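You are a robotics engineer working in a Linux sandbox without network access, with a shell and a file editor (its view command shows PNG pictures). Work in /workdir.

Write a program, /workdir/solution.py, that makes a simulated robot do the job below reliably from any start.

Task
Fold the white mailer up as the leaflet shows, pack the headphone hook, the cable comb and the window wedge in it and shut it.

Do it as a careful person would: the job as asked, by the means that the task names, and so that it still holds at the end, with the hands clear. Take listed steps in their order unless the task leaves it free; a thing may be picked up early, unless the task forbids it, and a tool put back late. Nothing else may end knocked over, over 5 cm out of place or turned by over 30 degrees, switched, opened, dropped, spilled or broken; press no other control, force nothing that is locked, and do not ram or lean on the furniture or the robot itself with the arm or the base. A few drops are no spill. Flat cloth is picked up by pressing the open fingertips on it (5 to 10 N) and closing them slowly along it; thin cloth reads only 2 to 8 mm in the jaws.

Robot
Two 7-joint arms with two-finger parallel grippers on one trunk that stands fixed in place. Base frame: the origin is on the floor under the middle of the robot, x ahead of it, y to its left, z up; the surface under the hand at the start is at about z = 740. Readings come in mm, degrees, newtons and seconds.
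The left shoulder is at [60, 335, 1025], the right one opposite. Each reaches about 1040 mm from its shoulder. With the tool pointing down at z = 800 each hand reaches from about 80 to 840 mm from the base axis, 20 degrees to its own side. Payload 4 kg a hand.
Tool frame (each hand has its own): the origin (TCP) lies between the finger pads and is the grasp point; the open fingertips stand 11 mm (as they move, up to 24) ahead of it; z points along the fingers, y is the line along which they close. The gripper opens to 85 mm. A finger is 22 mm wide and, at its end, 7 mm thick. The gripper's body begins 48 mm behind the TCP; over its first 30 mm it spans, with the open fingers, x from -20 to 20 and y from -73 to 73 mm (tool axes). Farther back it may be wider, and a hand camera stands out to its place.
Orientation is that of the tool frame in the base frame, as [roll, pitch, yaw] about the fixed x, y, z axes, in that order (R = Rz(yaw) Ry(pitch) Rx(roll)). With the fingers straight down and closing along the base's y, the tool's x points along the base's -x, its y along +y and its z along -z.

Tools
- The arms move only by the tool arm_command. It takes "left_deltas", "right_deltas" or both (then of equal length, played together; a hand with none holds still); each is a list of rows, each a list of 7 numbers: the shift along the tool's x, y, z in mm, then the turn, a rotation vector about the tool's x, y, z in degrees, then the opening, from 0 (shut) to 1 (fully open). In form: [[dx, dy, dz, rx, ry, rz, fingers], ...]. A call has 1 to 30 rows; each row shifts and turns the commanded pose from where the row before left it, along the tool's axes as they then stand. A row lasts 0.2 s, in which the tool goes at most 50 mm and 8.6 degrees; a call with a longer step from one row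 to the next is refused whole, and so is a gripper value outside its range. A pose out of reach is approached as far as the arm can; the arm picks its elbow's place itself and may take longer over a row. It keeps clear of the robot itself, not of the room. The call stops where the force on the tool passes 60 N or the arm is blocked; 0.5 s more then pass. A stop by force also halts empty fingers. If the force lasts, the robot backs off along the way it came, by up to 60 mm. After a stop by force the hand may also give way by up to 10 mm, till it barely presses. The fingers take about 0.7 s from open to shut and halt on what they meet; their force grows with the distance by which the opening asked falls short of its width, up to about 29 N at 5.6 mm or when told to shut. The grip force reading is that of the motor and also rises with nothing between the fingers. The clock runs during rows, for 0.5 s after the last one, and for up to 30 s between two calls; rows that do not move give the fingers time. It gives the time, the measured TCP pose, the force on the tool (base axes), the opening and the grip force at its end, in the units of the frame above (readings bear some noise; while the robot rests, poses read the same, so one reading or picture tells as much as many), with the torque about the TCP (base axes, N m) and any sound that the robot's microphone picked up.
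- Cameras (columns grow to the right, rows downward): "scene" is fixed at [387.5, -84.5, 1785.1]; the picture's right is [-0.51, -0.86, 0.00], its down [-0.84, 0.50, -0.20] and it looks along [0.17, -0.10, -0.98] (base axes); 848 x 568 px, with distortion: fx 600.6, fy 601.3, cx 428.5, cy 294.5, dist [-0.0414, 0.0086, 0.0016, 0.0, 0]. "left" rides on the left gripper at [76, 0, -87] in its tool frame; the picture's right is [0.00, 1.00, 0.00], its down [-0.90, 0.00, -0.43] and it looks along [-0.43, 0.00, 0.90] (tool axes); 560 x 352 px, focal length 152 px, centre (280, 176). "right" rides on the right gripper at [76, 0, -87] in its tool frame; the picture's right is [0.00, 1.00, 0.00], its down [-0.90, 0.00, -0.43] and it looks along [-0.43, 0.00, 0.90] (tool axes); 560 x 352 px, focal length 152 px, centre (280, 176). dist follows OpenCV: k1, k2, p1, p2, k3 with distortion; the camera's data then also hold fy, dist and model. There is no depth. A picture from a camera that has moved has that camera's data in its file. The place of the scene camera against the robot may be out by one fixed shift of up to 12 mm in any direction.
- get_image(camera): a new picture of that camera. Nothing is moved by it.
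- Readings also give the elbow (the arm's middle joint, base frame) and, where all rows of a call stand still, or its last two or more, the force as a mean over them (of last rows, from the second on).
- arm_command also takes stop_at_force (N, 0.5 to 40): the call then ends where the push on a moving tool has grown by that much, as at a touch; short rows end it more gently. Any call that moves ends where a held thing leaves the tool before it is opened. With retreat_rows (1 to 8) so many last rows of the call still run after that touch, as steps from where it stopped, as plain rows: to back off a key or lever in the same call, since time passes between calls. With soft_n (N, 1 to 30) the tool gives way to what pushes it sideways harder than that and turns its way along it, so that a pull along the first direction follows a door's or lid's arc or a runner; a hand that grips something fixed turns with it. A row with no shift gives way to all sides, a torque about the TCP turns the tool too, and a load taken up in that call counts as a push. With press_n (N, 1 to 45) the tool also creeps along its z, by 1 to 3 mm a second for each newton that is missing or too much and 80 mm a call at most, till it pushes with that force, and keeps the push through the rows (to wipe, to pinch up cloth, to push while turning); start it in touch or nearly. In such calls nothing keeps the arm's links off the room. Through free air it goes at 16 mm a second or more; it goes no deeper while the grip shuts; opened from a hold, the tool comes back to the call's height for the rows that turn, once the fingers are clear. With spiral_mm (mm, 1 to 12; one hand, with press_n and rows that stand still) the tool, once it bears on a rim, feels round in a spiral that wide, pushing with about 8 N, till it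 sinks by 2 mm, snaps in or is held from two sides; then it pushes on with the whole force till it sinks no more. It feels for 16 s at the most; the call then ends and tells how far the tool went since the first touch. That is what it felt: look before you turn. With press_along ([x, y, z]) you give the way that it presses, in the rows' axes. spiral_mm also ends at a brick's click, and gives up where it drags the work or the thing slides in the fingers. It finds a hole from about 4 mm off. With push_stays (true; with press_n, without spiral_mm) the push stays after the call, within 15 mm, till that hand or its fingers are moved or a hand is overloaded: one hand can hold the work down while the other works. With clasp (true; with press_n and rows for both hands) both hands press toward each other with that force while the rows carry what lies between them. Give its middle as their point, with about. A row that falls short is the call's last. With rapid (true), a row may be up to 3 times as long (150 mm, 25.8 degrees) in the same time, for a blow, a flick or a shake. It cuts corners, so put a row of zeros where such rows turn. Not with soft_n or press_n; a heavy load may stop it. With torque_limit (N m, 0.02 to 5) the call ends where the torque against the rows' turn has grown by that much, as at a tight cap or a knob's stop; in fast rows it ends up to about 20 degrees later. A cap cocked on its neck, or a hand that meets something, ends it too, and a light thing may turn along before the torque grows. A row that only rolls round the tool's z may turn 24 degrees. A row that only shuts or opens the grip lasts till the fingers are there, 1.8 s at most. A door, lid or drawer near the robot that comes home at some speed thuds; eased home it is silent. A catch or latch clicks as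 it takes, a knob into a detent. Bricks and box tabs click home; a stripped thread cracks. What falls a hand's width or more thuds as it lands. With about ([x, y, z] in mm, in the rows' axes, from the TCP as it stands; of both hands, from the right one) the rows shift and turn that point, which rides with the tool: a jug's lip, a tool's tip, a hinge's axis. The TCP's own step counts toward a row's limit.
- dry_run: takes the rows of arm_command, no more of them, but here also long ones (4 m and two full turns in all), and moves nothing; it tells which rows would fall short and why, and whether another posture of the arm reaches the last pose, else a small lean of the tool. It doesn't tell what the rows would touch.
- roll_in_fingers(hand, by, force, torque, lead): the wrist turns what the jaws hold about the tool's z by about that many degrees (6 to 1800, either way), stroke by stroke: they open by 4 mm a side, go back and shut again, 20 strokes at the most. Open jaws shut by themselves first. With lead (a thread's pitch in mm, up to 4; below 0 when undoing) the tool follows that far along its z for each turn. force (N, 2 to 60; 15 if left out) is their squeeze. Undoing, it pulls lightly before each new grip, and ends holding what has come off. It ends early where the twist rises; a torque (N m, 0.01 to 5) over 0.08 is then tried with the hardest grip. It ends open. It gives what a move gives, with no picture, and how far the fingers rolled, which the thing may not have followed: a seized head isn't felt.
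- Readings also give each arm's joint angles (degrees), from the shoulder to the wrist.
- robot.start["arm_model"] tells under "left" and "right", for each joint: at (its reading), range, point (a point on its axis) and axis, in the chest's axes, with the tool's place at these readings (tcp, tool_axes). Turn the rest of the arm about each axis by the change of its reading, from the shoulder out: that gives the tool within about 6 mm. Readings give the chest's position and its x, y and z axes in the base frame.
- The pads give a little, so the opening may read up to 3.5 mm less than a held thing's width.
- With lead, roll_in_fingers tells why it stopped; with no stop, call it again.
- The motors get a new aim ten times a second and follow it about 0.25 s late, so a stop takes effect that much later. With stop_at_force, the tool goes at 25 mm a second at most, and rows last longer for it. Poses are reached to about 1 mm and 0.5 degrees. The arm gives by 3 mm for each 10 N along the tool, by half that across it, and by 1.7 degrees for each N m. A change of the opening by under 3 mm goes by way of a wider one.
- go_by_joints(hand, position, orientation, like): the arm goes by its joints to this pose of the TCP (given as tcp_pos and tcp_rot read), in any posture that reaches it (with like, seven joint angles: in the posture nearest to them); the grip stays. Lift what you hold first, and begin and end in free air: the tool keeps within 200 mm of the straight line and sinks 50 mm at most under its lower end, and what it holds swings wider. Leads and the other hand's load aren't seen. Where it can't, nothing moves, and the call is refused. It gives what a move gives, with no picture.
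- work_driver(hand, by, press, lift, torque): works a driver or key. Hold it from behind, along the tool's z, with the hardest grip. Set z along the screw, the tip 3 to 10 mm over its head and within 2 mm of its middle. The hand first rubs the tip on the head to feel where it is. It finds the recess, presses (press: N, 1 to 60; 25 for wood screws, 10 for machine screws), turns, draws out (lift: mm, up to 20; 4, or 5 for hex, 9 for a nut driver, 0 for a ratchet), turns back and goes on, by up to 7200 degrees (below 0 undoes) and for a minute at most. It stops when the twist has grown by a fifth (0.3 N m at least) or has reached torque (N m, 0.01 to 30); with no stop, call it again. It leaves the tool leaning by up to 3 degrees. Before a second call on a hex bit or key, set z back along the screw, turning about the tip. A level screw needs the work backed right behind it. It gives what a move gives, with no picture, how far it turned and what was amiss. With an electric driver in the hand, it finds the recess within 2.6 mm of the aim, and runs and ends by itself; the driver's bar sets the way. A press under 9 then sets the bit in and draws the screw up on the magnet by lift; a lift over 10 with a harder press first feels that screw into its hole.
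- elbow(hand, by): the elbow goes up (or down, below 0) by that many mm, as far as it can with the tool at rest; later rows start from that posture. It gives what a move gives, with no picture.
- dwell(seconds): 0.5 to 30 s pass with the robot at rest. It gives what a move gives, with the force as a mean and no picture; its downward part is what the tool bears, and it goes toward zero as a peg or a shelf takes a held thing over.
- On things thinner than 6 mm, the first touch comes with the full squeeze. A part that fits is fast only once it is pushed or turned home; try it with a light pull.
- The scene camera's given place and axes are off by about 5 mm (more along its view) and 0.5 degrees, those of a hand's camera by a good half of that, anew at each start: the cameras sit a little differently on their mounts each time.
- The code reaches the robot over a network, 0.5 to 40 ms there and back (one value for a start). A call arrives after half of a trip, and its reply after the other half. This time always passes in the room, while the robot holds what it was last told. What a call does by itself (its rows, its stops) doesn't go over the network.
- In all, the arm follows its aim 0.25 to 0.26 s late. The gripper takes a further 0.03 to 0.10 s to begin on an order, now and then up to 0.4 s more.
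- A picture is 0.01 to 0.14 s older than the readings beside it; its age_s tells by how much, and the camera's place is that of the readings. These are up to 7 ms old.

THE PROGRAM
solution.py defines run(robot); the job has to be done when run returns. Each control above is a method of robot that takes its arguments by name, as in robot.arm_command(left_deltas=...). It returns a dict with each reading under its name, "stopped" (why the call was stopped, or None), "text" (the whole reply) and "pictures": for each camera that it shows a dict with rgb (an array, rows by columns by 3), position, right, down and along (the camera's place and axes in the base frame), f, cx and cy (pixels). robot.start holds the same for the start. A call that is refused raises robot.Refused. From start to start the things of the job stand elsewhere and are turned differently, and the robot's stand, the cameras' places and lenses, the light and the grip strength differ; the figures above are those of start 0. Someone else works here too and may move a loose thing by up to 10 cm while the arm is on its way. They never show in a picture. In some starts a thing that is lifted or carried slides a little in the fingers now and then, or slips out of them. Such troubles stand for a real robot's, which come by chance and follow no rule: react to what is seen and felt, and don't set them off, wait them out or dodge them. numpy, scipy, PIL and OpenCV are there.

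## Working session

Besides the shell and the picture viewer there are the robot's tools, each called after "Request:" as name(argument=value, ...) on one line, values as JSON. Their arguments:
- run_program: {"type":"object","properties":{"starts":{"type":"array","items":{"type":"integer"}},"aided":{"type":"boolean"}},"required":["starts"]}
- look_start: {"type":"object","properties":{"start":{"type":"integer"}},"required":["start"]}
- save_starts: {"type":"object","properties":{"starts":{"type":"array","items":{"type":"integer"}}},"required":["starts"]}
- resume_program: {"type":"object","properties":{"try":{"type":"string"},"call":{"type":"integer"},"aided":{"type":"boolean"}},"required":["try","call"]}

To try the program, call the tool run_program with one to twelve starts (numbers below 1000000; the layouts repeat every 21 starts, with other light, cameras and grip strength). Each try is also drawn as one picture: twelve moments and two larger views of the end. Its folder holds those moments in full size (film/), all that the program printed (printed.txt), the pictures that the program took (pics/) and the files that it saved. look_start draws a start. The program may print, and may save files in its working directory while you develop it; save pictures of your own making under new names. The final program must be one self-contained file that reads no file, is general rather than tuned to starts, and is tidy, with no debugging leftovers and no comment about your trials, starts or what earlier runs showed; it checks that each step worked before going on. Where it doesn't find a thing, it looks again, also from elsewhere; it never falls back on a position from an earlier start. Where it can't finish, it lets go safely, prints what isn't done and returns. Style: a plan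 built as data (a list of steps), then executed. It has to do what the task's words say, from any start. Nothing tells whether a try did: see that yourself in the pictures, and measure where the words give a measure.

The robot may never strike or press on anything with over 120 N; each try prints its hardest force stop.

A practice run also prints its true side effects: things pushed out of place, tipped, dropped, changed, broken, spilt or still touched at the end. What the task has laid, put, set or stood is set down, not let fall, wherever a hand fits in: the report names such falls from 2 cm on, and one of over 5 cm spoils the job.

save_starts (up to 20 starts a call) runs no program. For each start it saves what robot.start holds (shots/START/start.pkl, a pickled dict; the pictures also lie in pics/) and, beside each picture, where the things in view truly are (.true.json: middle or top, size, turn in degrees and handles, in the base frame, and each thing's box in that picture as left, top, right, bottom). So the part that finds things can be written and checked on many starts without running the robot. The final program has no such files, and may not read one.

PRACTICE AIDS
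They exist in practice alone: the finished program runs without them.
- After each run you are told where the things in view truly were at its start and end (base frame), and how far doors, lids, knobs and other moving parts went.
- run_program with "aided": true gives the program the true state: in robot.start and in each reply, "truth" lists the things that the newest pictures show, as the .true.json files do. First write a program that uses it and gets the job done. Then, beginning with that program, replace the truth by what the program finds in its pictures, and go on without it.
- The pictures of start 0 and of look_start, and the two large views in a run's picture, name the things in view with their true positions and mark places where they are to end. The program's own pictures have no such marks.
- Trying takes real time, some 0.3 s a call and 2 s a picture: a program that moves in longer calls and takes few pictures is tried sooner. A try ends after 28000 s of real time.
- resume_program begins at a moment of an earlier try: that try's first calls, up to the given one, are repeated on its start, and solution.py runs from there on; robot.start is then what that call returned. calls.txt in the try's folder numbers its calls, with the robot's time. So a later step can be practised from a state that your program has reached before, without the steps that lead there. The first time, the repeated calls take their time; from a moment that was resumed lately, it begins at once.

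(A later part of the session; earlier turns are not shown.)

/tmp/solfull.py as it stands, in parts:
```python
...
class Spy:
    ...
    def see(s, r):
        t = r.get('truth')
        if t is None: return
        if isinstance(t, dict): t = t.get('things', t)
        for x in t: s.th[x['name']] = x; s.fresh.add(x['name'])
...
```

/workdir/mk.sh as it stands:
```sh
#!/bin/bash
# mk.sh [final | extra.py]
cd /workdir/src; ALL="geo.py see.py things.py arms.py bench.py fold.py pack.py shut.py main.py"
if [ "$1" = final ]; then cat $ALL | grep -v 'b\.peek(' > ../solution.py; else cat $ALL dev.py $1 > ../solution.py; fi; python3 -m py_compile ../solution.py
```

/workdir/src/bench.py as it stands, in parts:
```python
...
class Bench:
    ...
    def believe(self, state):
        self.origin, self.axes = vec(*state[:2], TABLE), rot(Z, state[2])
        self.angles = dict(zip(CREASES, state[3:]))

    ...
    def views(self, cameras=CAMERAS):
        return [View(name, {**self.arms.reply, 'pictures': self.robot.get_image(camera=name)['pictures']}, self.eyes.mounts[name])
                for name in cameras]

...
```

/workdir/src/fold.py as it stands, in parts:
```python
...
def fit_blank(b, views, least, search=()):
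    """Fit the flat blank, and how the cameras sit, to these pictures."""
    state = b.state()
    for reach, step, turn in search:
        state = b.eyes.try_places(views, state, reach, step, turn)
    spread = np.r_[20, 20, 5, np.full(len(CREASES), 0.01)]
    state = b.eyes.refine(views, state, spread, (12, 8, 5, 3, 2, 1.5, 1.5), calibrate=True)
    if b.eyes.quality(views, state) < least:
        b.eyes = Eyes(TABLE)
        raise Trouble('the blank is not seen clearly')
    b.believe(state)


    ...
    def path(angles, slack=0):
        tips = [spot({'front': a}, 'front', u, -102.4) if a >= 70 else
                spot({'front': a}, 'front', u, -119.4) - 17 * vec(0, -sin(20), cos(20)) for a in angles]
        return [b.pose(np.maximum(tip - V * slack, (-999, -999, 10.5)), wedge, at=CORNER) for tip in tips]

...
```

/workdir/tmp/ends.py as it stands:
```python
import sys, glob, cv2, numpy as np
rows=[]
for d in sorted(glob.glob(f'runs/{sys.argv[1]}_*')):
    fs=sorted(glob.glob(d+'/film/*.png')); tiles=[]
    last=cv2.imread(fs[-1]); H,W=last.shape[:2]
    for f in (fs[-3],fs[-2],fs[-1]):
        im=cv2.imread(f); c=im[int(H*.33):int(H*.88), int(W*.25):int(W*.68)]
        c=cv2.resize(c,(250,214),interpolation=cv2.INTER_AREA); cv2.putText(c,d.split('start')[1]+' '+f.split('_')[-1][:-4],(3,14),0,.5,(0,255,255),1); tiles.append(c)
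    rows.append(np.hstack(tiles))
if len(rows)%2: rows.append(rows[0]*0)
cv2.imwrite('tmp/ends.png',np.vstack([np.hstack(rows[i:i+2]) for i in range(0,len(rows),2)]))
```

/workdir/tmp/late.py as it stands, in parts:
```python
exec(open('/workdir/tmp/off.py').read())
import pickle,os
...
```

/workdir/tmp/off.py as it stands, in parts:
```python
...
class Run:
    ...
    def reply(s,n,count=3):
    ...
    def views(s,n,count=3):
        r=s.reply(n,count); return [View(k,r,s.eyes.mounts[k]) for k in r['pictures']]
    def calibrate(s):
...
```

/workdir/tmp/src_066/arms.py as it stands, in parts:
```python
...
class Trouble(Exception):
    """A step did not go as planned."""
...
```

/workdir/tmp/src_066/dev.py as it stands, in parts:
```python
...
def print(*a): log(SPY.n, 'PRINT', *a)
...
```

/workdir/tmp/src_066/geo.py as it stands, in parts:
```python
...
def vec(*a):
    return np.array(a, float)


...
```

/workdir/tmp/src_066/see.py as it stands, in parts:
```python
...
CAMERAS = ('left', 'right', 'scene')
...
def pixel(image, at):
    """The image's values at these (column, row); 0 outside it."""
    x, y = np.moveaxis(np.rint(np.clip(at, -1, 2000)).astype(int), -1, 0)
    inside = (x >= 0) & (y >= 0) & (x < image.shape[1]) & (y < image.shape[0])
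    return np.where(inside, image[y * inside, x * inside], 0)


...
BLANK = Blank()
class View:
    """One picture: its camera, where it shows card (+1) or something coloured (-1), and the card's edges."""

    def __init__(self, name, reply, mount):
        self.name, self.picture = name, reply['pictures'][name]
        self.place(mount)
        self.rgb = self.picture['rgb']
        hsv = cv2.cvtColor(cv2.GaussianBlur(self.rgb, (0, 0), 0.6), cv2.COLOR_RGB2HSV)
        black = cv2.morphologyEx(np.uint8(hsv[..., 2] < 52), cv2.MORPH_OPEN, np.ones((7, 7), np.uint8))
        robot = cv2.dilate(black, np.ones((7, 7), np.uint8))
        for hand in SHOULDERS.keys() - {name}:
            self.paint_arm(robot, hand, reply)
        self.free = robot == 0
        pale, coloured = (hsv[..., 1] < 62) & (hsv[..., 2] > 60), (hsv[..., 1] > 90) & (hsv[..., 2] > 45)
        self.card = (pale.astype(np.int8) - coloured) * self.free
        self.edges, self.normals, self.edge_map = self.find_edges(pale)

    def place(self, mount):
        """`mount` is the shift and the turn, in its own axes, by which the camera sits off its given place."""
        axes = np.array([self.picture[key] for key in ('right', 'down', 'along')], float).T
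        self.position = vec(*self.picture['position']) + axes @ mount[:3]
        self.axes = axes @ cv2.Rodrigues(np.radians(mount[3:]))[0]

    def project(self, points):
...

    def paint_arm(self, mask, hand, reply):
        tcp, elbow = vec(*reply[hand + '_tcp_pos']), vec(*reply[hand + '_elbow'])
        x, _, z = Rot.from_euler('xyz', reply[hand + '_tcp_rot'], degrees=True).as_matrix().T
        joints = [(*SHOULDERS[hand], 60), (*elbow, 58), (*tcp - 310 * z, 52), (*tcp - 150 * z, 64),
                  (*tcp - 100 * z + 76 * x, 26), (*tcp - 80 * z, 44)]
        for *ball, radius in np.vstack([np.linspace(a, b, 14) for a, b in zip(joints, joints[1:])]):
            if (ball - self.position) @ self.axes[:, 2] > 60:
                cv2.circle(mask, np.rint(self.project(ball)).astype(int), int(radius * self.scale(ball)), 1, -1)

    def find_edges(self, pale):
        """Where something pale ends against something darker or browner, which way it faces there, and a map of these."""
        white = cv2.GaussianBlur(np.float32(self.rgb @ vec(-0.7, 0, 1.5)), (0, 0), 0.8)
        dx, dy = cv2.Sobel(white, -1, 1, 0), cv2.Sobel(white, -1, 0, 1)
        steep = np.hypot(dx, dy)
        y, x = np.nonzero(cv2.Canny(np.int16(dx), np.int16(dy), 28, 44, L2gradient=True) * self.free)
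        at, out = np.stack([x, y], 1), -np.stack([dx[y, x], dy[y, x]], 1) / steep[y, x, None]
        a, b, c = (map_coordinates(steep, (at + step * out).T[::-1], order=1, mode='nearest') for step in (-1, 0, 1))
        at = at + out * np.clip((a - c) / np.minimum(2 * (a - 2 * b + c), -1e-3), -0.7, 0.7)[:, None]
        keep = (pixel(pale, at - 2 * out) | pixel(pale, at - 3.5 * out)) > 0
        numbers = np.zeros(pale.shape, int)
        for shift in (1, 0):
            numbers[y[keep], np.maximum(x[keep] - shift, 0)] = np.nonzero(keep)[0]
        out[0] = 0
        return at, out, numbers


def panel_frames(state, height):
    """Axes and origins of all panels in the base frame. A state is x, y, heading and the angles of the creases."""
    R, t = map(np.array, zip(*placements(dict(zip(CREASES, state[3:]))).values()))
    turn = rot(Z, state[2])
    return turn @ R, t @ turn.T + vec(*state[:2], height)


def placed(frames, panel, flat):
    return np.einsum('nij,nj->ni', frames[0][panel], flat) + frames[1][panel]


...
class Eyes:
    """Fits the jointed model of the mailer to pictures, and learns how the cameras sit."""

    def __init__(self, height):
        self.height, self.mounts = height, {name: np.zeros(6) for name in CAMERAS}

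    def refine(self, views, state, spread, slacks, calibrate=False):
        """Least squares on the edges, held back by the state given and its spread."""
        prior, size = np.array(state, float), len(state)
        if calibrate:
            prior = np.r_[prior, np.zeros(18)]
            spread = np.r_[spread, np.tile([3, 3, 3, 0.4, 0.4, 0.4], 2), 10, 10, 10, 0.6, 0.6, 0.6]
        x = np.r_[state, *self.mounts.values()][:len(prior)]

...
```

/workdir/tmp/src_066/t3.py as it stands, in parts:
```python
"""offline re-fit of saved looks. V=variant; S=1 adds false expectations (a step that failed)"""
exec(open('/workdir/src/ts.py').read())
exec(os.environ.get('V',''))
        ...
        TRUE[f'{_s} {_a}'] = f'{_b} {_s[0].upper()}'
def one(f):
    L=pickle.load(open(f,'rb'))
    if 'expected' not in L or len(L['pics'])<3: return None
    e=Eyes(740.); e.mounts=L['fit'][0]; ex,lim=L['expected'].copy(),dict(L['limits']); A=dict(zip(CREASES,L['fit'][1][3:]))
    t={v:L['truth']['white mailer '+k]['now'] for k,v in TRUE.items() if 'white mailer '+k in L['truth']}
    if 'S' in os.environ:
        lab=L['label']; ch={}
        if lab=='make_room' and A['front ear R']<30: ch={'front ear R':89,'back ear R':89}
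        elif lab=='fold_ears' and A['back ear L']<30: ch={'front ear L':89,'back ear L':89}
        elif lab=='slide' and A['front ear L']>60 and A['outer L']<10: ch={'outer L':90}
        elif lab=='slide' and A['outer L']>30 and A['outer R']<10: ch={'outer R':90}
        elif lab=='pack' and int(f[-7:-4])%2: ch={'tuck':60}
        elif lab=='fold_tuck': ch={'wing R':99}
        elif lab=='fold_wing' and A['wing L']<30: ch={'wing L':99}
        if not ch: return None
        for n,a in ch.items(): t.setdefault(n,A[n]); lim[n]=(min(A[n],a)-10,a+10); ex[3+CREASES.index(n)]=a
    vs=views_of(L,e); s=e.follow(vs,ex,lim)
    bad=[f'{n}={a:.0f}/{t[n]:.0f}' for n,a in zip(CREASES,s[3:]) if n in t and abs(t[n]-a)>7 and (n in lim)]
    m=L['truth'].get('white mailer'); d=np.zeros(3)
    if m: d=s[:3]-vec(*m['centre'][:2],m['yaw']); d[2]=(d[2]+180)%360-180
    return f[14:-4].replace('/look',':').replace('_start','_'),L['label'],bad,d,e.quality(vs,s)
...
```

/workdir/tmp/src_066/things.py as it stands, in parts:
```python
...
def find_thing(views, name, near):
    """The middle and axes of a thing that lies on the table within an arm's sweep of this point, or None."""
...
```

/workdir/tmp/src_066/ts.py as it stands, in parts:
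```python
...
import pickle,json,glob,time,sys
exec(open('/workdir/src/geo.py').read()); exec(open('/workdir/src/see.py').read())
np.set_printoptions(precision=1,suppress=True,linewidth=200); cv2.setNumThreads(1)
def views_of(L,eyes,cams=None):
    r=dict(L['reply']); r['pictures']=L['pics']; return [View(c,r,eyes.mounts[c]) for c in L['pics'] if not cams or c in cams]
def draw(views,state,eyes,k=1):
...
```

```bash
cd /workdir && rm -rf tmp/src_070 && cp -r src tmp/src_070 && cat src/ts.py && python3 - <<'E'
import re
p='/workdir/src/see.py'; s=open(p).read()
s=s.replace("""    def __init__(self, name, reply, mount):
        self.name, self.picture = name, reply['pictures'][name]
        self.place(mount)
        self.rgb = self.picture['rgb']
        hsv = cv2.cvtColor(cv2.GaussianBlur(self.rgb, (0, 0), 0.6), cv2.COLOR_RGB2HSV)
""","""    def __init__(self, name, reply, eyes):
        self.name, self.picture = name, reply['pictures'][name]
        self.place(eyes.mounts[name])
        self.rgb = self.picture['rgb']
        balanced = cv2.transform(np.ascontiguousarray(self.rgb), np.diag(eyes.gains[name]))
        hsv = cv2.cvtColor(cv2.GaussianBlur(balanced, (0, 0), 0.6), cv2.COLOR_RGB2HSV)
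""")
s=s.replace("self.find_edges(pale)","self.find_edges(balanced, pale)").replace("def find_edges(self, pale):","def find_edges(self, rgb, pale):").replace("np.float32(self.rgb @ vec(-0.7, 0, 1.5))","np.float32(rgb @ vec(-0.7, 0, 1.5))")
s=s.replace("""    def paint_arm(self""","""    def card_colours(self, points):
        \"\"\"The colours at those of these points where the picture shows card.\"\"\"
        at = self.project(points)
        column, row = np.rint(at[pixel(self.card, at) > 0]).astype(int).T
        return self.rgb[row, column]

    def paint_arm(self""")
s=s.replace('''    """Fits the jointed model of the mailer to pictures, and learns how the cameras sit."""

    def __init__(self, height):
        self.height, self.mounts = height, {name: np.zeros(6) for name in CAMERAS}
''','''    """Fits the jointed model of the mailer to pictures, and learns how the cameras sit and how they show white."""

    def __init__(self, height):
        self.height, self.mounts = height, {name: np.zeros(6) for name in CAMERAS}
        self.gains = {name: np.ones(3) for name in CAMERAS}

    def balance(self, views, state):
        """Set each camera's gains for red, green and blue so that the flat blank has no colour cast."""
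        face = placed(panel_frames(state, self.height), BLANK.face_panel, np.c_[BLANK.face, 0 * BLANK.face_panel])
        for name in CAMERAS:
            colours = np.vstack([view.card_colours(face) for view in views if view.name == name])
            if len(colours) > 50:
                white = np.median(colours, 0)
                self.gains[name] = white[1] / white
''')
open(p,'w').write(s)
p='/workdir/src/bench.py'; s=open(p).read()
s=s.replace("""        return [View(name, {**self.arms.reply, 'pictures': self.robot.get_image(camera=name)['pictures']}, self.eyes.mounts[name])
                for name in cameras]""","""        return [View(name, {**self.arms.reply, 'pictures': self.robot.get_image(camera=name)['pictures']}, self.eyes) for name in cameras]""")
open(p,'w').write(s)
p='/workdir/src/fold.py'; s=open(p).read()
s=s.replace("""    \"\"\"Fit the flat blank, and how the cameras sit, to these pictures.\"\"\"""","""    \"\"\"Fit the flat blank to these pictures, and learn from it how the cameras sit and how they show white.\"\"\"""")
s=s.replace("""        raise Trouble('the blank is not seen clearly')
    b.believe(state)""","""        raise Trouble('the blank is not seen clearly')
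    b.eyes.balance(views, state)
    b.believe(state)""")
open(p,'w').write(s)
p='/workdir/src/ts.py'; s=open(p).read(); s=s.replace("View(c,r,eyes.mounts[c])","View(c,r,eyes)"); open(p,'w').write(s)
p='/workdir/tmp/off.py'; s=open(p).read(); s=s.replace("View(k,r,s.eyes.mounts[k])","View(k,r,s.eyes)"); open(p,'w').write(s)
p='/workdir/src/t3.py'; s=open(p).read()
s=s.replace("def one(f):","""GAINS={}
def gains(f):
    d=os.path.dirname(f)
    if d not in GAINS:
        L=pickle.load(open(sorted(glob.glob(d+'/look*.pkl'))[0],'rb')); e=Eyes(740.); e.mounts=L['fit'][0]
        if 'RAW' not in os.environ:
            e.balance(views_of(L,e),L['fit'][1])
            for c in CAMERAS: e.gains[c]=e.gains[c]*eval(os.environ.get('NOM','1'))
        GAINS[d]=e.gains
    return GAINS[d]
def one(f):""").replace("e=Eyes(740.); e.mounts=L['fit'][0]; ex,","e=Eyes(740.); e.gains=gains(f); e.mounts=L['fit'][0]; ex,")
open(p,'w').write(s)
E
diff -r tmp/src_070 src | grep -c '^[<>]'; ls runs/062*/look*.pkl | wc -l;  ls runs/056*/look*.pkl | wc -l; export OMP_NUM_THREADS=1 OPENBLAS_NUM_THREADS=1; time RAW=1 python3 src/t3.py 062 | tail -60
```

```text
import os; os.environ['OMP_NUM_THREADS']='1'; os.environ['OPENBLAS_NUM_THREADS']='1'
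import pickle,json,glob,time,sys
exec(open('/workdir/src/geo.py').read()); exec(open('/workdir/src/see.py').read())
np.set_printoptions(precision=1,suppress=True,linewidth=200); cv2.setNumThreads(1)
def views_of(L,eyes,cams=None):
    r=dict(L['reply']); r['pictures']=L['pics']; return [View(c,r,eyes.mounts[c]) for c in L['pics'] if not cams or c in cams]
def draw(views,state,eyes,k=1):
    fr=panel_frames(state,eyes.height); ims=[]
    for v in views:
        im=v.rgb.copy(); im[~v.free]=im[~v.free]//2+np.uint8([0,0,90]); im=cv2.resize(im,None,fx=k,fy=k,interpolation=cv2.INTER_CUBIC)
        _,_,at,fc,sc=rim_in_sight(v,fr); fit,_=match_edges(v,at,fc,1+2.5*sc)
        for a,f in zip(at,fit): cv2.circle(im,np.rint((a+.5)*k-.5).astype(int),1,(0,255,0) if f>.3 else (255,0,0),-1)
        if v.name=='scene':
            c=np.rint(v.project(vec(*state[:2],800))*k).astype(int); x0=np.clip(c[0]-140*k,0,568*k); y0=np.clip(c[1]-100*k,0,392*k); im=cv2.resize(im[y0:y0+176*k,x0:x0+280*k],(560*k,352*k))
        ims.append(im)
    return np.hstack(ims)[...,::-1]
51
703
0
449 looks 0 bad; q [28. 37. 59.] ['0.20 062_313:496 press_wall', '0.20 062_314:476 shut_lid', '0.21 062_313:512 shut_lid', '0.22 062_313:488 fold_wing', '0.24 062_313:471 fold_wing']ls: cannot access 'runs/056*/look*.pkl': No such file or directory

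real	2m34.482s
user	4m50.545s
sys	0m1.128s
```

```bash
cd /workdir && export OMP_NUM_THREADS=1 OPENBLAS_NUM_THREADS=1; ls -d runs/*/look0[0-3]*.pkl | awk -F/ '{print substr($2,1,3)}' | uniq | tr '\n' ' '; echo; time python3 src/t3.py 062 | tail -40;  time S=1 python3 src/t3.py 062 | tail -20; time S=1 RAW=1 python3 src/t3.py 062 | tail -20
```

```text
017 019 021 023 024 025 027 028 031 032 033 046 047 048 049 052 053 061 062 
449 looks 0 bad; q [41. 45. 64.] ['0.37 062_314:461 press_wall', '0.39 062_307:466 press_wall', '0.39 062_304:445 press_wall', '0.39 062_304:428 press_wall', '0.39 062_298:299 hold_side']
062_295:167 make_room front ear R=88/-0  q0.72
062_295:191 fold_ears front ear L=89/-0  q0.68
062_297:151 make_room front ear R=86/0  q0.74
062_297:175 fold_ears front ear L=89/0  q0.69
062_299:150 make_room front ear R=89/-1  q0.73
062_302:270 make_room front ear R=88/-1  q0.69
062_303:167 make_room front ear R=89/-1  q0.71
062_304:152 make_room front ear R=88/-1  q0.67
062_304:176 fold_ears back ear L=88/-16  q0.67
062_307:173 make_room front ear R=88/-2  q0.66
062_312:182 make_room front ear R=88/-1  q0.69
062_313:191 make_room front ear R=89/-1  q0.72
91 looks 12 bad; q [43. 46. 58.] ['0.42 062_297:419 fold_wing', '0.43 062_314:436 fold_wing', '0.43 062_304:420 fold_wing', '0.44 062_313:471 fold_wing', '0.44 062_304:403 fold_tuck']
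062_295:167 make_room front ear R=88/-0  q0.72
062_297:151 make_room front ear R=87/0  q0.60
062_297:175 fold_ears front ear L=89/0  q0.66
062_298:167 make_room front ear R=9/-1  q0.69
062_299:150 make_room front ear R=89/-1  q0.72
062_302:270 make_room front ear R=89/-1  q0.62
062_304:152 make_room front ear R=88/-1  q0.64
062_304:176 fold_ears front ear L=89/-0  q0.66
062_307:173 make_room front ear R=89/-2  q0.58
062_312:182 make_room front ear R=89/-1  q0.63
062_313:191 make_room front ear R=89/-1  q0.59
062_314:168 make_room front ear R=10/-2  q0.64
91 looks 12 bad; q [30. 38. 55.] ['0.24 062_313:471 fold_wing', '0.30 062_313:423 pack', '0.30 062_313:454 fold_tuck', '0.31 062_297:419 fold_wing', '0.34 062_314:436 fold_wing']
real	2m10.081s
user	4m8.523s
sys	0m0.918s

real	0m42.237s
user	1m19.409s
sys	0m0.483s

real	0m52.841s
user	1m39.266s
sys	0m0.396s
```

```bash
cd /workdir && export OMP_NUM_THREADS=1 OPENBLAS_NUM_THREADS=1; cat > tmp/t5.py <<'E'
exec(open('/workdir/src/ts.py').read()); exec(open('/workdir/src/things.py').read())
from multiprocessing import Pool
def one(d):
    fs=sorted(glob.glob(d+'/look*.pkl')); L=pickle.load(open(fs[0],'rb')); e=Eyes(740.); e.mounts=L['fit'][0]; e.balance(views_of(L,e),L['fit'][1]); out=[]
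    for f in fs:
        L=pickle.load(open(f,'rb'))
        if not L['label'].startswith('find ') : continue
        name=L['label'][5:]
        if name not in L['truth']: continue
        t=L['truth'][name]; row=[]
        for g in ({c:np.ones(3) for c in CAMERAS},e.gains):
            k=Eyes(740.); k.mounts=L['fit'][0]; k.gains=g
            r=find_thing(views_of(L,k),name,vec(556,0,740))
            row.append((99,99) if r is None else (np.linalg.norm(r[0][:2]-t['centre'][:2]),abs((np.degrees(np.arctan2(r[1][1,0],r[1][0,0]))-t['yaw']+90)%180-90)))
        out.append((f[14:],name,np.array(row).ravel()))
    return out
res=sum(Pool(2).map(one,sorted(glob.glob('/workdir/runs/062_*'))),[])
A=np.array([r[2] for r in res]); print(len(A),np.percentile(A,[50,90,99,100],axis=0))
for r in res:
    if r[2].max()>4: print(*r)
E
time python3 tmp/t5.py; time python3 src/t3.py 053 | tail
```

```text
373 looks 0 bad; q [39. 45. 65.] ['0.36 053_113:565 shut_lid', '0.37 053_113:527 fold_wing', '0.37 053_113:550 press_wall', '0.38 053_113:534 press_wall', '0.38 053_113:543 fold_wing']Traceback (most recent call last):
  File "/workdir/tmp/t5.py", line 18, in <module>
    A=np.array([r[2] for r in res]); print(len(A),np.percentile(A,[50,90,99,100],axis=0))
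                                                  ~~~~~~~~~~~~~^^^^^^^^^^^^^^^^^^^^^^^^^
    return _quantile_unchecked(
        a, q, axis, out, overwrite_input, method, keepdims, weights)
    return _ureduce(a,
                    func=_quantile_ureduce_func,
    ...<5 lines>...
                    overwrite_input=overwrite_input,
                    method=method)
    r = func(a, **kwargs)
    result = _quantile(arr,
                       quantiles=q,
    ...<2 lines>...
                       out=out,
                       weights=wgt)
    slices_having_nans = np.isnan(arr[-1, ...])
                                  ~~~^^^^^^^^^
IndexError: index -1 is out of bounds for axis 0 with size 0

real	0m0.981s
user	0m0.863s
sys	0m0.405s

real	1m45.630s
user	3m16.292s
sys	0m0.942s
```

```bash
cd /workdir && export OMP_NUM_THREADS=1 OPENBLAS_NUM_THREADS=1; python3 - <<'E'
import glob,pickle,collections
c=collections.Counter(); n=collections.Counter()
for d in sorted(glob.glob('/workdir/runs/0[2-6]*')):
    fs=sorted(glob.glob(d+'/look*.pkl'))
    if not fs: continue
    L=pickle.load(open(fs[0],'rb')); k=d.split('/')[-1][:3]
    n[k]+=len(fs); c[k]+=bool(L.get('truth')) and int(fs[0][-7:-4])<40 and 'expected' in L
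print({k:(c[k],n[k]) for k in n if c[k]})
E
```

```text
{'047': (6, 417), '048': (4, 315), '049': (6, 478), '052': (6, 456), '061': (4, 100)}
```

```bash
cd /workdir && export OMP_NUM_THREADS=1 OPENBLAS_NUM_THREADS=1; echo RAW; RAW=1 python3 src/t3.py 049 052 061 | tail -30; echo BALANCED; python3 src/t3.py 049 052 061 | tail -30
```

```text
RAW
049_21:303 hold_side [ 4.2  0.8 -0.5] q0.41
049_21:309 raise_side [ 3.8 -0.4 -0.5] q0.45
049_22:534 press_wall lid=6/-1  q0.24
049_23:273 leave_inner inner R=27/52  q0.61
049_24:424 fold_tuck tuck=68/59  q0.35
049_24:430 carry_out tuck=31/59  q0.37
049_27:257 leave_inner inner R=26/54  q0.60
049_27:493 shut_lid [0.4 4.2 0.3] q0.30
049_29:388 leave_inner inner R=23/51  q0.59
049_29:430 hold_side lid=-7/0 [4.9 0.3 0.3] q0.41
049_29:436 raise_side [ 4.6 -1.  -0.4] q0.41
052_28:296 leave_inner inner R=28/54  q0.53
052_28:338 hold_side [ 4.4  0.8 -0.3] q0.41
052_28:344 raise_side [ 5.5 -0.8 -0.4] q0.42
052_32:118 fold_front front=90/79  q0.50
052_32:316 hold_side [ 5.5 -0.2 -0.5] q0.38
052_32:322 raise_side [ 5.6 -0.2 -0.5] q0.34
052_32:518 shut_lid [ 3.6 -0.6  0. ] q0.28
052_35:276 leave_inner inner R=27/51  q0.51
052_36:277 leave_inner inner R=25/52  q0.51
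052_36:524 shut_lid [3.  0.6 0.7] q0.29
052_37:506 shut_lid [6.8 0.1 0.1] q0.34
518 looks 11 bad; q [29. 36. 60.] ['0.24 049_22:534 press_wall', '0.24 052_36:501 press_wall', '0.25 049_22:516 press_wall', '0.26 052_36:483 press_wall', '0.26 049_22:527 fold_wing']
BALANCED
049_21:303 hold_side [ 4.2  0.8 -0.5] q0.42
049_21:309 raise_side [ 3.8 -0.3 -0.5] q0.46
049_22:137 lift_back wing R=1/34  q0.76
049_23:273 leave_inner inner R=27/52  q0.64
049_27:257 leave_inner inner R=26/54  q0.65
049_29:388 leave_inner inner R=24/51  q0.61
049_29:430 hold_side lid=-8/0 [4.9 0.3 0.3] q0.42
049_29:436 raise_side [ 4.6 -0.9 -0.4] q0.43
052_28:296 leave_inner inner R=28/54  q0.58
052_28:338 hold_side [ 4.4  0.8 -0.3] q0.43
052_28:344 raise_side [ 5.5 -0.8 -0.4] q0.44
052_32:322 raise_side [ 5.3  0.1 -0.6] q0.49
052_32:518 shut_lid [3.6 0.  0. ] q0.50
052_35:276 leave_inner inner R=25/51  q0.61
052_36:277 leave_inner inner R=25/52  q0.61
061_212:135 lift_back wing R=-1/33  q0.75
518 looks 9 bad; q [39. 46. 65.] ['0.31 049_24:486 slide', '0.33 049_22:534 press_wall', '0.34 049_24:534 press_wall', '0.34 049_24:516 press_wall', '0.35 049_24:527 fold_wing']
```

```bash
cd /workdir && export OMP_NUM_THREADS=1 OPENBLAS_NUM_THREADS=1; sed -n 92,345p src/fold.py; sed -i "s#runs/062_\*#runs/052_*')+glob.glob('/workdir/runs/049_*#" tmp/t5.py; time python3 tmp/t5.py
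```

```text
def lift_front(b, s):
    """One hand holds the floor down. The other pushes against the front wall's edge and so takes it up by friction."""
    u, lifter, holder = s * 28, down(-V, 0, 1), down(V, -s * 22, 2)
    b.travel({-s: b.pose((-s * 40, 30, 110), holder), s: b.pose((s * 70, -115, 110), lifter)})
    b.move({-s: [b.pose((u, 18, 50), holder), b.pose((u, 18, 14), holder)],
            s: [b.pose((u, -116, 40), lifter), b.pose((u, -105, 11), lifter, at=CORNER)]}, free=True)
    if b.look() > 7:
        raise Trouble('the mailer has moved')
    b.hold_down(-s, 28, 8)
    b.touch_down(s)
    low = b.tip(s, CORNER)[2] - 3.0
    b.move({s: [b.shifted(s, Z * 3), b.shifted(s, (0, -24, 3)), b.pose((u, -129, low), lifter, at=CORNER)]}, step=12)
    if not b.move({s: [b.shifted(s, V * 20)]}, step=2, stop_at_force=4):
        raise Trouble('the front edge is not felt')
    b.push(s, [b.shifted(s, V * min(row, 4)) for row in range(1, 9)], 16, V)
    edge = b.tip(s, CORNER)[1]
    for start, end in ((0, 21), (21, 48)):
        b.push(s, [b.shifted(s, 63 * vec(0, cos(start) - cos(a), sin(a) - sin(start))) for a in span(start, end, 3)], 16, V)
        if b.tip(s, CORNER)[1] > edge + 63 * (1 - cos(end)) + 9:
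            break
    b.move({s: [b.shifted(s, (0, -28, -2)), b.shifted(s, (0, -54, -8))]}, free=True)
    b.move({-s: [b.shifted(-s, (0, 5, 26)), b.pose((u, 40, 20), holder)]}, free=True)
    b.look({'front': 20})
    b.check({'front': 12})


def fold_front(b, over=144):
    """Fold the front wall far past upright and hold it there, so that it springs back to about upright."""
    s = farther_side(b)
    u, wedge, holder = s * 28, down(-V, 0, -20), down(V, -s * 22, 2)

    def path(angles, slack=0):
        tips = [spot({'front': a}, 'front', u, -102.4) if a >= 70 else
                spot({'front': a}, 'front', u, -119.4) - 17 * vec(0, -sin(20), cos(20)) for a in angles]
        return [b.pose(np.maximum(tip - V * slack, (-999, -999, 10.5)), wedge, at=CORNER) for tip in tips]

    if b.angles['front'] < 12:
        lift_front(b, s)
    else:
        b.travel({-s: b.pose((-s * 40, 40, 110), holder), s: b.pose((s * 70, -140, 110), wedge)})
        b.move({-s: [b.pose((u, 40, 50), holder)], s: [b.pose((u, -140, 50), wedge)]}, free=True)
    b.move({-s: [b.pose((u, 40, 14), holder)], s: path([15], 14)}, free=True)
    b.hold_down(-s)
    b.move({s: path(span(20, over, 9))})
    b.robot.dwell(seconds=6)
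    b.move({s: path(span(over, 90, 12)) + path([80], 14)})
    b.move({-s: [b.shifted(-s, (0, 0, 25)), b.shifted(-s, (-s * 58, -10, 100))],
            s: [b.shifted(s, (0, -10, 25)), b.shifted(s, (s * 120, -10, 80))]}, free=True)
    b.look({'front': 80})


def grip_front(b, side, lean=27, u=42):
    """The hand takes the front wall between its fingers and sets it upright."""
    def astride_front(gap, z=26):
        return b.pose((side * u, np.interp(gap, [12, 66], [-56.4, -66]), z), down(-side * U, side * lean), gap)

    b.travel({side: astride_front(66, 100), -side: ready(b, -side)})
    b.approach(side, [astride_front(66)])
    b.move({side: [astride_front(gap) for gap in (50, 34, 20, 8, 0, 0)]})
    if b.arms.gap(b.hands[side]) < CARD / 2:
        raise Trouble('the front wall is not in the fingers')
    b.angles['front'] = 90


def release_front(b, side):
    axes = b.axes.T @ b.arms.aim[b.hands[side]][1]
    b.move({side: [b.shifted(side, Z * 3, 14), b.shifted(side, Z * 8, 36), b.shifted(side, Z * 8 - axes @ Z * 70, 36)]}, free=True)
    b.angles['front'] = min(b.angles['front'], 82)


def parked(b, side):
    return upright(b, side, (450, -side * 330, TABLE + 190), 45)


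def faces_robot(b, within):
    return b.axes[1, 0] < -cos(within)


def stand_back(b):
    b.travel({side: (ready if faces_robot(b, 45) else parked)(b, side) for side in b.hands})
    for side, hand in b.hands.items():
        if b.arms.twisted(hand):
            b.travel({side: parked(b, side)})
            b.arms.untwist(hand)
        b.arms.lift_elbow(hand, 1385)


def carried(b, side, turn, pivot, shift=(0, 0, 0)):
    """The hand's pose after a turn about a point and a shift, both in the mailer's frame."""
    p, R, gap = b.arms.aim[b.hands[side]]
    turn, pivot = b.axes @ turn @ b.axes.T, b.origin + b.axes @ vec(*pivot)
    return pivot + turn @ (p - pivot) + b.axes @ vec(*shift), turn @ R, gap


def slide(b, x):
    """Held by its front wall, the mailer is slid till it stands square before the robot, at this distance."""
    turn = -90 - b.state()[2]
    shift = b.axes.T @ (vec(x, np.clip(b.origin[1], -15, 15), TABLE) - b.origin)
    if abs(turn) > 3 or np.linalg.norm(shift) > 8:
        b.move({side: [carried(b, side, rot(Z, f * turn), (0, 0, 0), f * shift) for f in np.linspace(0, 1, 8)]
                for side in b.hands}, step=20)
        b.origin, b.axes = b.origin + b.axes @ shift, rot(Z, turn) @ b.axes
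    b.look()


def under_lid(b, angle, bend=0.0, shift=(0, 0, 0)):
    """The right hand's shut fingers bear on the lid from the side. They roll with it, so the wing stays on their flat side."""
    turn = np.interp(angle, [8, 90], [90, 0])
    axes = down(-V * cos(turn) - U * sin(turn), np.interp(angle, [45, 90], [62, 55]), np.interp(angle, [20, 60], [-5, 5]))
    return b.pose(against({'back': angle, 'lid': bend}, 'lid', 68, 163, axes) + vec(*shift), axes)


def behind_tuck(b, angle, bend=0.0, shift=(0, 0, 0)):
    """They bear on the tuck flap, clear of the wing; well past upright they slide down to the back wall."""
    axes = down(V, np.interp(angle, [45, 105, 150], [55, 40, 30]), np.interp(angle, [45, 105, 150], [-20, 15, 10]))
    u, v = np.interp(angle, [105, 140], [60, 35]), np.interp(angle, [105, 144], [250, 114])
    panel = 'tuck' if v > 232 else 'lid' if v > 124 else 'back'
    return b.pose(against({'back': angle, 'lid': bend}, panel, u, v, axes) + vec(*shift), axes)


def lift_back(b, up_to=92):
    """One hand tilts the blank by its front wall, so that the other gets under the lid and can bend the back wall up."""
    axes, holder, tilt = down(-U, 62, -5), down(-V, -25, -12), 17 + 2 * b.attempt
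    grip_front(b, -1, 8, -10)
    slide(b, np.clip(530, b.origin[0] - 70, b.origin[0] - (0 if b.attempt else 10) - 40 * abs(b.axes[0, 0])))
    b.travel({1: b.pose((200, 130, 110), axes)})
    b.move({-1: [carried(b, -1, rot(-V, a), (-160, 0, 0)) for a in span(6, tilt, 7)], 1: [b.pose((175, 160, 70), axes)]})
    b.peek('tilted')
    b.move({1: [b.pose((140, 162, 52), axes), b.pose((66, 165, 17), axes)]}, step=25)
    b.move({-1: [carried(b, -1, rot(V, tilt - 10), (-160, 0, 0))]}, step=10)
    release_front(b, -1)
    b.move({-1: [b.pose((-30, 5, 125), holder), b.pose((-30, 5, 40), holder)]})
    b.move({-1: [b.pose((-30, 5, 10), holder)]}, step=8)
    b.hold_down(-1, 22)
    b.look({'front': (54, 84), 'back': (0, 36), 'lid': (-6, 12), 'wing R': (0, 36)})
    b.move({1: [under_lid(b, a, 6) for a in span(20, up_to, 8)]})
    b.robot.dwell(seconds=2)
    b.peek('back up')
    b.move({1: [under_lid(b, a) for a in span(up_to, 32, 12)]})
    b.move({-1: [b.shifted(-1, (0, 0, 25)), b.shifted(-1, (-90, -10, 110))],
            1: [under_lid(b, 32, 0, (45, 0, 12)), under_lid(b, 32, 0, (105, 0, 55))]}, free=True)
    b.look({'back': 46, 'front': (54, 84), 'wing R': (0, 36)})
    b.check({'back': 36})


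def reach_behind_tuck(b):
    """Bring the right hand's fingers round the wing to where they are to push the tuck flap. Returns the angle for that place."""
    first = min(b.angles['back'] + b.angles['lid'] * 0.7 - 7, 70)
    b.travel({1: behind_tuck(b, first, 0, (130, -20, 40))})
    b.move({1: [behind_tuck(b, first, 0, (70, 0, 20)), behind_tuck(b, first)]}, free=True)
    return first


def fold_back(b, over=154):
    """Fold the back wall, with the lid, far past upright and hold it there."""
    holder = down(U, -48, 0)
    if b.angles['back'] > 76:
        return
    if b.angles['back'] < 36:
        lift_back(b)
    b.travel({-1: b.pose((-165, -4, 110), holder, WIDEST)})
    b.move({-1: [b.pose((-160, -4, 20), holder, WIDEST)]}, free=True)
    b.hold_down(-1, 31)
    first = reach_behind_tuck(b)
    b.move({1: [behind_tuck(b, a, np.interp(a, [first, first + 20, 105, 140], [0, 10, 10, 0])) for a in span(first, over, 5)]})
    b.robot.dwell(seconds=8)
    b.peek('back over')
    b.move({1: [behind_tuck(b, a) for a in span(over, 72, 8)]})
    b.move({-1: [b.shifted(-1, (0, 0, 25)), b.shifted(-1, (-20, -20, 130))],
            1: [b.shifted(1, (80, 0, 25)), b.shifted(1, (140, -60, 25))]}, step=48, free=True)
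    stand_back(b)
    b.look({'back': 84, 'front': (54, 84), 'wing R': (-30, 36), 'back ear L': (-36, 24), 'back ear R': (-36, 24)})


def make_room(b, nearest=520):
    """Once the lid is off the table, the mailer is kept square and where both hands work best."""
    def astray():
        skew = abs(b.axes[0, 0])
        return not nearest + 130 * skew < b.origin[0] < 600 or abs(b.origin[1]) > 38 or skew > sin(6)

    if astray():
        grip_front(b, 1)
        slide(b, WORK_PLACE[0])
        release_front(b, 1)
        stand_back(b)
        b.look()
        if astray():
            raise Trouble('the mailer has not followed the hand')


def right_back_wall(b):
    """Push the back wall upright by the tuck flap."""
    first = reach_behind_tuck(b)
    b.move({1: [behind_tuck(b, a, 3) for a in span(first, 90, 6)]})
    b.peek('righted')
    b.move({1: [behind_tuck(b, 72), behind_tuck(b, 72, 0, (80, 0, 25)), behind_tuck(b, 72, 0, (140, -60, 25))]}, step=48, free=True)
    b.travel({1: ready(b, 1)})
    b.look({'back': 86})


# ---------------------------------------------------------------- the ears
# For each ear, by its angle: the height of the push, the camera's turn toward the middle, the lean along u and v.
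EAR_SWEEPS = {'back ear': ([0, 40, 80, 160], [28, 24, 20, 20], [30] * 4, [57, 57, 52, 36], [18, 6, -18, -24]),
              'front ear': ([0, 60, 110, 150], [24, 22, 22, 22], [17, 6, 0, 0], [32, 32, 32, 28], [-28, -20, -10, 0])}


def spread_walls(b, s):
    """The hand opens on the floor and presses on it; its knuckles keep the front and back walls, and so the wings, leaning outward."""
    axes = down(-s * U, s * 22)
    b.travel({s: b.pose((s * 45, -25, 115), axes, 56), -s: ready(b, -s)})
    b.move({s: [b.pose((s * 45, 4, 95), axes, 56), b.pose((s * 45, 4, 16), axes, 56)]}, step=25, free=True)
    b.move({s: [b.pose((s * 45, 4, 13), axes, gap) for gap in (64, 72, 80, 80)]})
    b.hold_down(s, 16)
    if b.tip(s)[2] > 10:
        raise Trouble('the fingers have not reached the floor')
    b.angles['front'] = min(b.angles['front'], 69)
    b.look({'back': 66})


def ear_pose(b, s, ear, angle, shift=(0, 0, 0)):
    height, turn, lean_u, lean_v = (np.interp(angle, EAR_SWEEPS[ear][0], row) for row in EAR_SWEEPS[ear][1:])
    axes = down(-V * cos(turn) - s * U * sin(turn), s * lean_u, lean_v)
    name, v = named(ear, s), (56.4 + height) * (1 if ear == 'back ear' else -1)
    tip = against({**b.angles, name: angle}, name, s * (90 + np.interp(angle, [0, 60], [42, 38])), v, axes)
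    return b.pose(tip + vec(*shift), axes)


def fold_ears(b, s, over=160):
    """Sweep both ears of one side far in, so that they spring back to about square."""
    make_room(b, 546)
    spread_walls(b, -s)
    ears = [(ear, back) for ear, back in (('back ear', 1), ('front ear', -1)) if b.angles[named(ear, s)] < 72]
    for ear, back in ears:
        first = min(0, b.angles[named(ear, s)])
        b.move({s: [ear_pose(b, s, ear, first, shift) for shift in
                    ((s * 75, back * 10, 60), (s * 30, back * 16, 5), (0, back * 14, 0))]}, free=True)
        b.move({s: [ear_pose(b, s, ear, a) for a in span(first, over, 12)]})
        b.robot.dwell(seconds=2)
        b.move({s: [ear_pose(b, s, ear, a) for a in span(over, 80, 20)]})
        b.move({s: [ear_pose(b, s, ear, 80, (s * 45, 0, 35))]}, free=True)
    b.move({s: [b.shifted(s, (s * 20, 0, 70))]}, free=True)
    b.move({-s: [b.shifted(-s, shift) for shift in (Z * 20, (-s * 10, -4, 85), (-s * 20, -35, 115))]}, free=True)
    b.travel({s: b.pose((s * 200, -50, 80), down(V - s * U / 2)), -s: ready(b, -s)})
    b.look({'front': (54, 84), **{named(ear, s): 89 for ear, _ in ears}})
    stand_back(b)


# ---------------------------------------------------------------- the side walls
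def side_angles(s, outer, bend=0.0):
    top = np.interp(bend, [0, 30, 90, 140, 180], [0, 15, 63, 50, 65])
    return {named('outer', s): outer, named('top', s): top, named('inner', s): bend - top}


254 [[ 1.7  1.   1.7  1. ]
 [ 7.2 11.   7.1 11. ]
 [ 8.1 14.7  8.1 12. ]
 [31.2 75.5 24.  18.5]]
049_start21/look028.pkl window wedge [ 7.3 11.   7.3 11. ]
049_start21/look056.pkl window wedge [6.5 9.7 6.5 9.7]
049_start21/look061.pkl window wedge [ 6.3 10.2  6.3 10.2]
049_start21/look079.pkl window wedge [ 6.5 11.2  6.5 11.2]
049_start21/look384.pkl window wedge [ 6.1 11.2  6.1 10.8]
049_start21/look389.pkl window wedge [ 7. 11.  7. 11.]
049_start21/look406.pkl window wedge [ 7.1  8.8  7.4 10.2]
049_start22/look027.pkl window wedge [ 6.8 10.8  6.8 10.8]
049_start22/look072.pkl window wedge [ 7.7 11.5  7.7 11.5]
049_start22/look077.pkl window wedge [ 6.6 11.5  6.6 11.5]
049_start22/look090.pkl window wedge [6.3 9.8 6.3 9.8]
049_start22/look448.pkl window wedge [ 5.8 11.5  5.8 11.5]
049_start22/look453.pkl window wedge [ 6.4 10.5  6.4 11. ]
049_start22/look470.pkl window wedge [ 7.5 12.   7.4 12. ]
049_start23/look028.pkl window wedge [6.4 9.7 6.4 9.7]
049_start23/look071.pkl window wedge [ 7.  11.5  7.1 11.5]
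049_start23/look076.pkl window wedge [6.  9.7 6.  9.7]
049_start23/look089.pkl window wedge [ 6.6 11.   6.6 11. ]
049_start23/look394.pkl window wedge [ 6.6 10.2  6.6 10.2]
049_start23/look399.pkl window wedge [ 6.3 11.2  6.3 11.2]
049_start23/look416.pkl window wedge [6.8 9.5 6.9 9. ]
049_start24/look027.pkl window wedge [ 7.4 10.5  6.9 10.2]
049_start24/look057.pkl window wedge [ 7.6 10.5  7.6 10.5]
049_start24/look062.pkl window wedge [7.1 9.  7.1 9. ]
049_start24/look075.pkl window wedge [6.8 9.8 6.7 9.8]
049_start24/look381.pkl window wedge [ 6.7 11.5  6.7 11.5]
049_start24/look386.pkl window wedge [ 6.6 10.2  6.6 10.2]
049_start24/look403.pkl window wedge [ 7.4 10.   7.  11.5]
049_start27/look028.pkl window wedge [31.2 75.5  4.9  4.5]
049_start27/look056.pkl window wedge [6.9 9.8 6.9 9.8]
049_start27/look061.pkl window wedge [ 6.8  9.8  6.8 10.8]
049_start27/look074.pkl window wedge [ 7.7 10.2  7.7 10.2]
049_start27/look383.pkl window wedge [7.8 9.  7.8 9. ]
049_start27/look388.pkl window wedge [ 7.5 10.8  8.1  9.8]
049_start27/look405.pkl window wedge [ 8.1  9.5  8.1 11.8]
049_start29/look031.pkl window wedge [ 7.7 10.8  7.7 10.8]
049_start29/look039.pkl headphone hook [5.8 0.  5.8 0. ]
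049_start29/look049.pkl headphone hook [5.  1.5 5.  1.5]
049_start29/look091.pkl window wedge [ 7.3 10.8  8.2 10.8]
049_start29/look096.pkl window wedge [ 7.3 10.8  7.3 10.8]
049_start29/look109.pkl window wedge [ 6.5 10.8  6.5 10.8]
049_start29/look461.pkl headphone hook [ 6.6 18.5  6.6 18.5]
049_start29/look501.pkl cable comb [2.9 9.2 2.9 9.2]
049_start29/look526.pkl window wedge [ 5.7 10.2  5.6 10.2]
049_start29/look531.pkl window wedge [ 5.7 10.8  5.7 10.8]
049_start29/look548.pkl window wedge [6.4 8.5 7.4 8. ]
052_start28/look027.pkl window wedge [7.2 9.5 7.2 9.5]
052_start28/look072.pkl window wedge [ 6.2 10.5  6.2 10.5]
052_start28/look077.pkl window wedge [ 7.1 10.2  7.1 10.2]
052_start28/look092.pkl window wedge [ 6.1 11.5  6.1 11.5]
052_start28/look097.pkl window wedge [ 6.1 11.2  5.8 11.8]
052_start28/look110.pkl window wedge [ 7.1 10.   7.1 10. ]
052_start28/look423.pkl window wedge [ 7.5 10.   7.5 10. ]
052_start28/look428.pkl window wedge [ 6.9 11.   6.9 11. ]
052_start28/look445.pkl window wedge [4.7 3.8 5.9 3.5]
052_start32/look027.pkl window wedge [ 7.  10.2  6.9 10. ]
052_start32/look073.pkl window wedge [ 6.6 10.2  6.6 10.2]
052_start32/look078.pkl window wedge [7.  9.8 7.  9.8]
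052_start32/look091.pkl window wedge [ 6.6 11.   6.6 11. ]
052_start32/look397.pkl window wedge [ 6.5 11.5  6.6 11.5]
052_start32/look402.pkl window wedge [ 7. 11.  7. 11.]
052_start32/look431.pkl window wedge [ 7.7 10.   5.7  9.5]
052_start33/look027.pkl window wedge [ 5.5 12.   5.5 12. ]
052_start33/look072.pkl window wedge [ 7.  12.2  6.9 12. ]
052_start33/look077.pkl window wedge [ 7.2 10.7  7.2 10.7]
052_start33/look090.pkl window wedge [ 6.9 10.2  6.9 10.2]
052_start33/look346.pkl headphone hook [22.2  7.5 24.   4.2]
052_start33/look396.pkl window wedge [ 7.5 10.   7.5 10. ]
052_start33/look401.pkl window wedge [ 7.3 11.5  7.3 11.5]
052_start33/look418.pkl window wedge [6.7 9.3 8.2 9.5]
052_start35/look027.pkl window wedge [ 5.7 11.   5.7 11. ]
052_start35/look072.pkl window wedge [ 7.  11.2  7.  11.2]
052_start35/look077.pkl window wedge [ 7.2 11.2  7.2 11.2]
052_start35/look090.pkl window wedge [ 6.4 10.5  6.4 10.5]
052_start35/look398.pkl window wedge [ 7.1 10.   7.  10. ]
052_start35/look403.pkl window wedge [ 6.1 10.3  6.1 10.3]
052_start35/look432.pkl window wedge [ 6.7 17.5  2.7 11.5]
052_start36/look027.pkl window wedge [ 6.  10.5  6.  10. ]
052_start36/look072.pkl window wedge [ 6.5 10.5  7.  10.5]
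052_start36/look078.pkl window wedge [ 7.1 10.5  7.1 10.5]
052_start36/look092.pkl window wedge [ 7.1 10.   6.5 10. ]
052_start36/look415.pkl window wedge [ 6.3 10.   6.3 10. ]
052_start36/look420.pkl window wedge [ 6.4 10.2  6.5 11.5]
052_start36/look437.pkl window wedge [ 7.9 10.2  7.8  9.8]
052_start37/look027.pkl window wedge [ 8.  10.8  8.  10.8]
052_start37/look072.pkl window wedge [ 7.2 10.8  7.2 10.5]
052_start37/look077.pkl window wedge [ 7.1 10.8  7.1 10.8]
052_start37/look090.pkl window wedge [ 6.6 10.2  6.  10. ]
052_start37/look397.pkl window wedge [4.8 9.5 4.8 9.5]
052_start37/look402.pkl window wedge [ 7.2 10.2  7.2 10.2]
052_start37/look419.pkl window wedge [ 6.9 10.2  6.8 10.2]
real	2m7.149s
user	4m1.762s
sys	0m2.865s
```

```bash
cd /workdir && ./mk.sh final && cp solution.py tmp/solution_071.py && rm -rf tmp/src_071 && cp -r src tmp/src_071 && diff tmp/solution_070.py solution.py; python3 -c "import solution; print('ok')"; awk 'length>140' solution.py | wc -l; python3 tmp/ends.py 070
```

```text
168c168
<     def __init__(self, name, reply, mount):
---
>     def __init__(self, name, reply, eyes):
170c170
<         self.place(mount)
---
>         self.place(eyes.mounts[name])
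172c172,173
<         hsv = cv2.cvtColor(cv2.GaussianBlur(self.rgb, (0, 0), 0.6), cv2.COLOR_RGB2HSV)
---
>         balanced = cv2.transform(np.ascontiguousarray(self.rgb), np.diag(eyes.gains[name]))
>         hsv = cv2.cvtColor(cv2.GaussianBlur(balanced, (0, 0), 0.6), cv2.COLOR_RGB2HSV)
180c181
<         self.edges, self.normals, self.edge_map = self.find_edges(pale)
---
>         self.edges, self.normals, self.edge_map = self.find_edges(balanced, pale)
203a205,210
>     def card_colours(self, points):
>         """The colours at those of these points where the picture shows card."""
>         at = self.project(points)
>         column, row = np.rint(at[pixel(self.card, at) > 0]).astype(int).T
>         return self.rgb[row, column]
> 
213c220
<     def find_edges(self, pale):
---
>     def find_edges(self, rgb, pale):
215c222
<         white = cv2.GaussianBlur(np.float32(self.rgb @ vec(-0.7, 0, 1.5)), (0, 0), 0.8)
---
>         white = cv2.GaussianBlur(np.float32(rgb @ vec(-0.7, 0, 1.5)), (0, 0), 0.8)
305c312
<     """Fits the jointed model of the mailer to pictures, and learns how the cameras sit."""
---
>     """Fits the jointed model of the mailer to pictures, and learns how the cameras sit and how they show white."""
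308a316,325
>         self.gains = {name: np.ones(3) for name in CAMERAS}
> 
>     def balance(self, views, state):
>         """Set each camera's gains for red, green and blue so that the flat blank has no colour cast."""
>         face = placed(panel_frames(state, self.height), BLANK.face_panel, np.c_[BLANK.face, 0 * BLANK.face_panel])
>         for name in CAMERAS:
>             colours = np.vstack([view.card_colours(face) for view in views if view.name == name])
>             if len(colours) > 50:
>                 white = np.median(colours, 0)
>                 self.gains[name] = white[1] / white
651,652c668
<         return [View(name, {**self.arms.reply, 'pictures': self.robot.get_image(camera=name)['pictures']}, self.eyes.mounts[name])
<                 for name in cameras]
---
>         return [View(name, {**self.arms.reply, 'pictures': self.robot.get_image(camera=name)['pictures']}, self.eyes) for name in cameras]
749c765
<     """Fit the flat blank, and how the cameras sit, to these pictures."""
---
>     """Fit the flat blank to these pictures, and learn from it how the cameras sit and how they show white."""
757a774
>     b.eyes.balance(views, state)
ok
0
```

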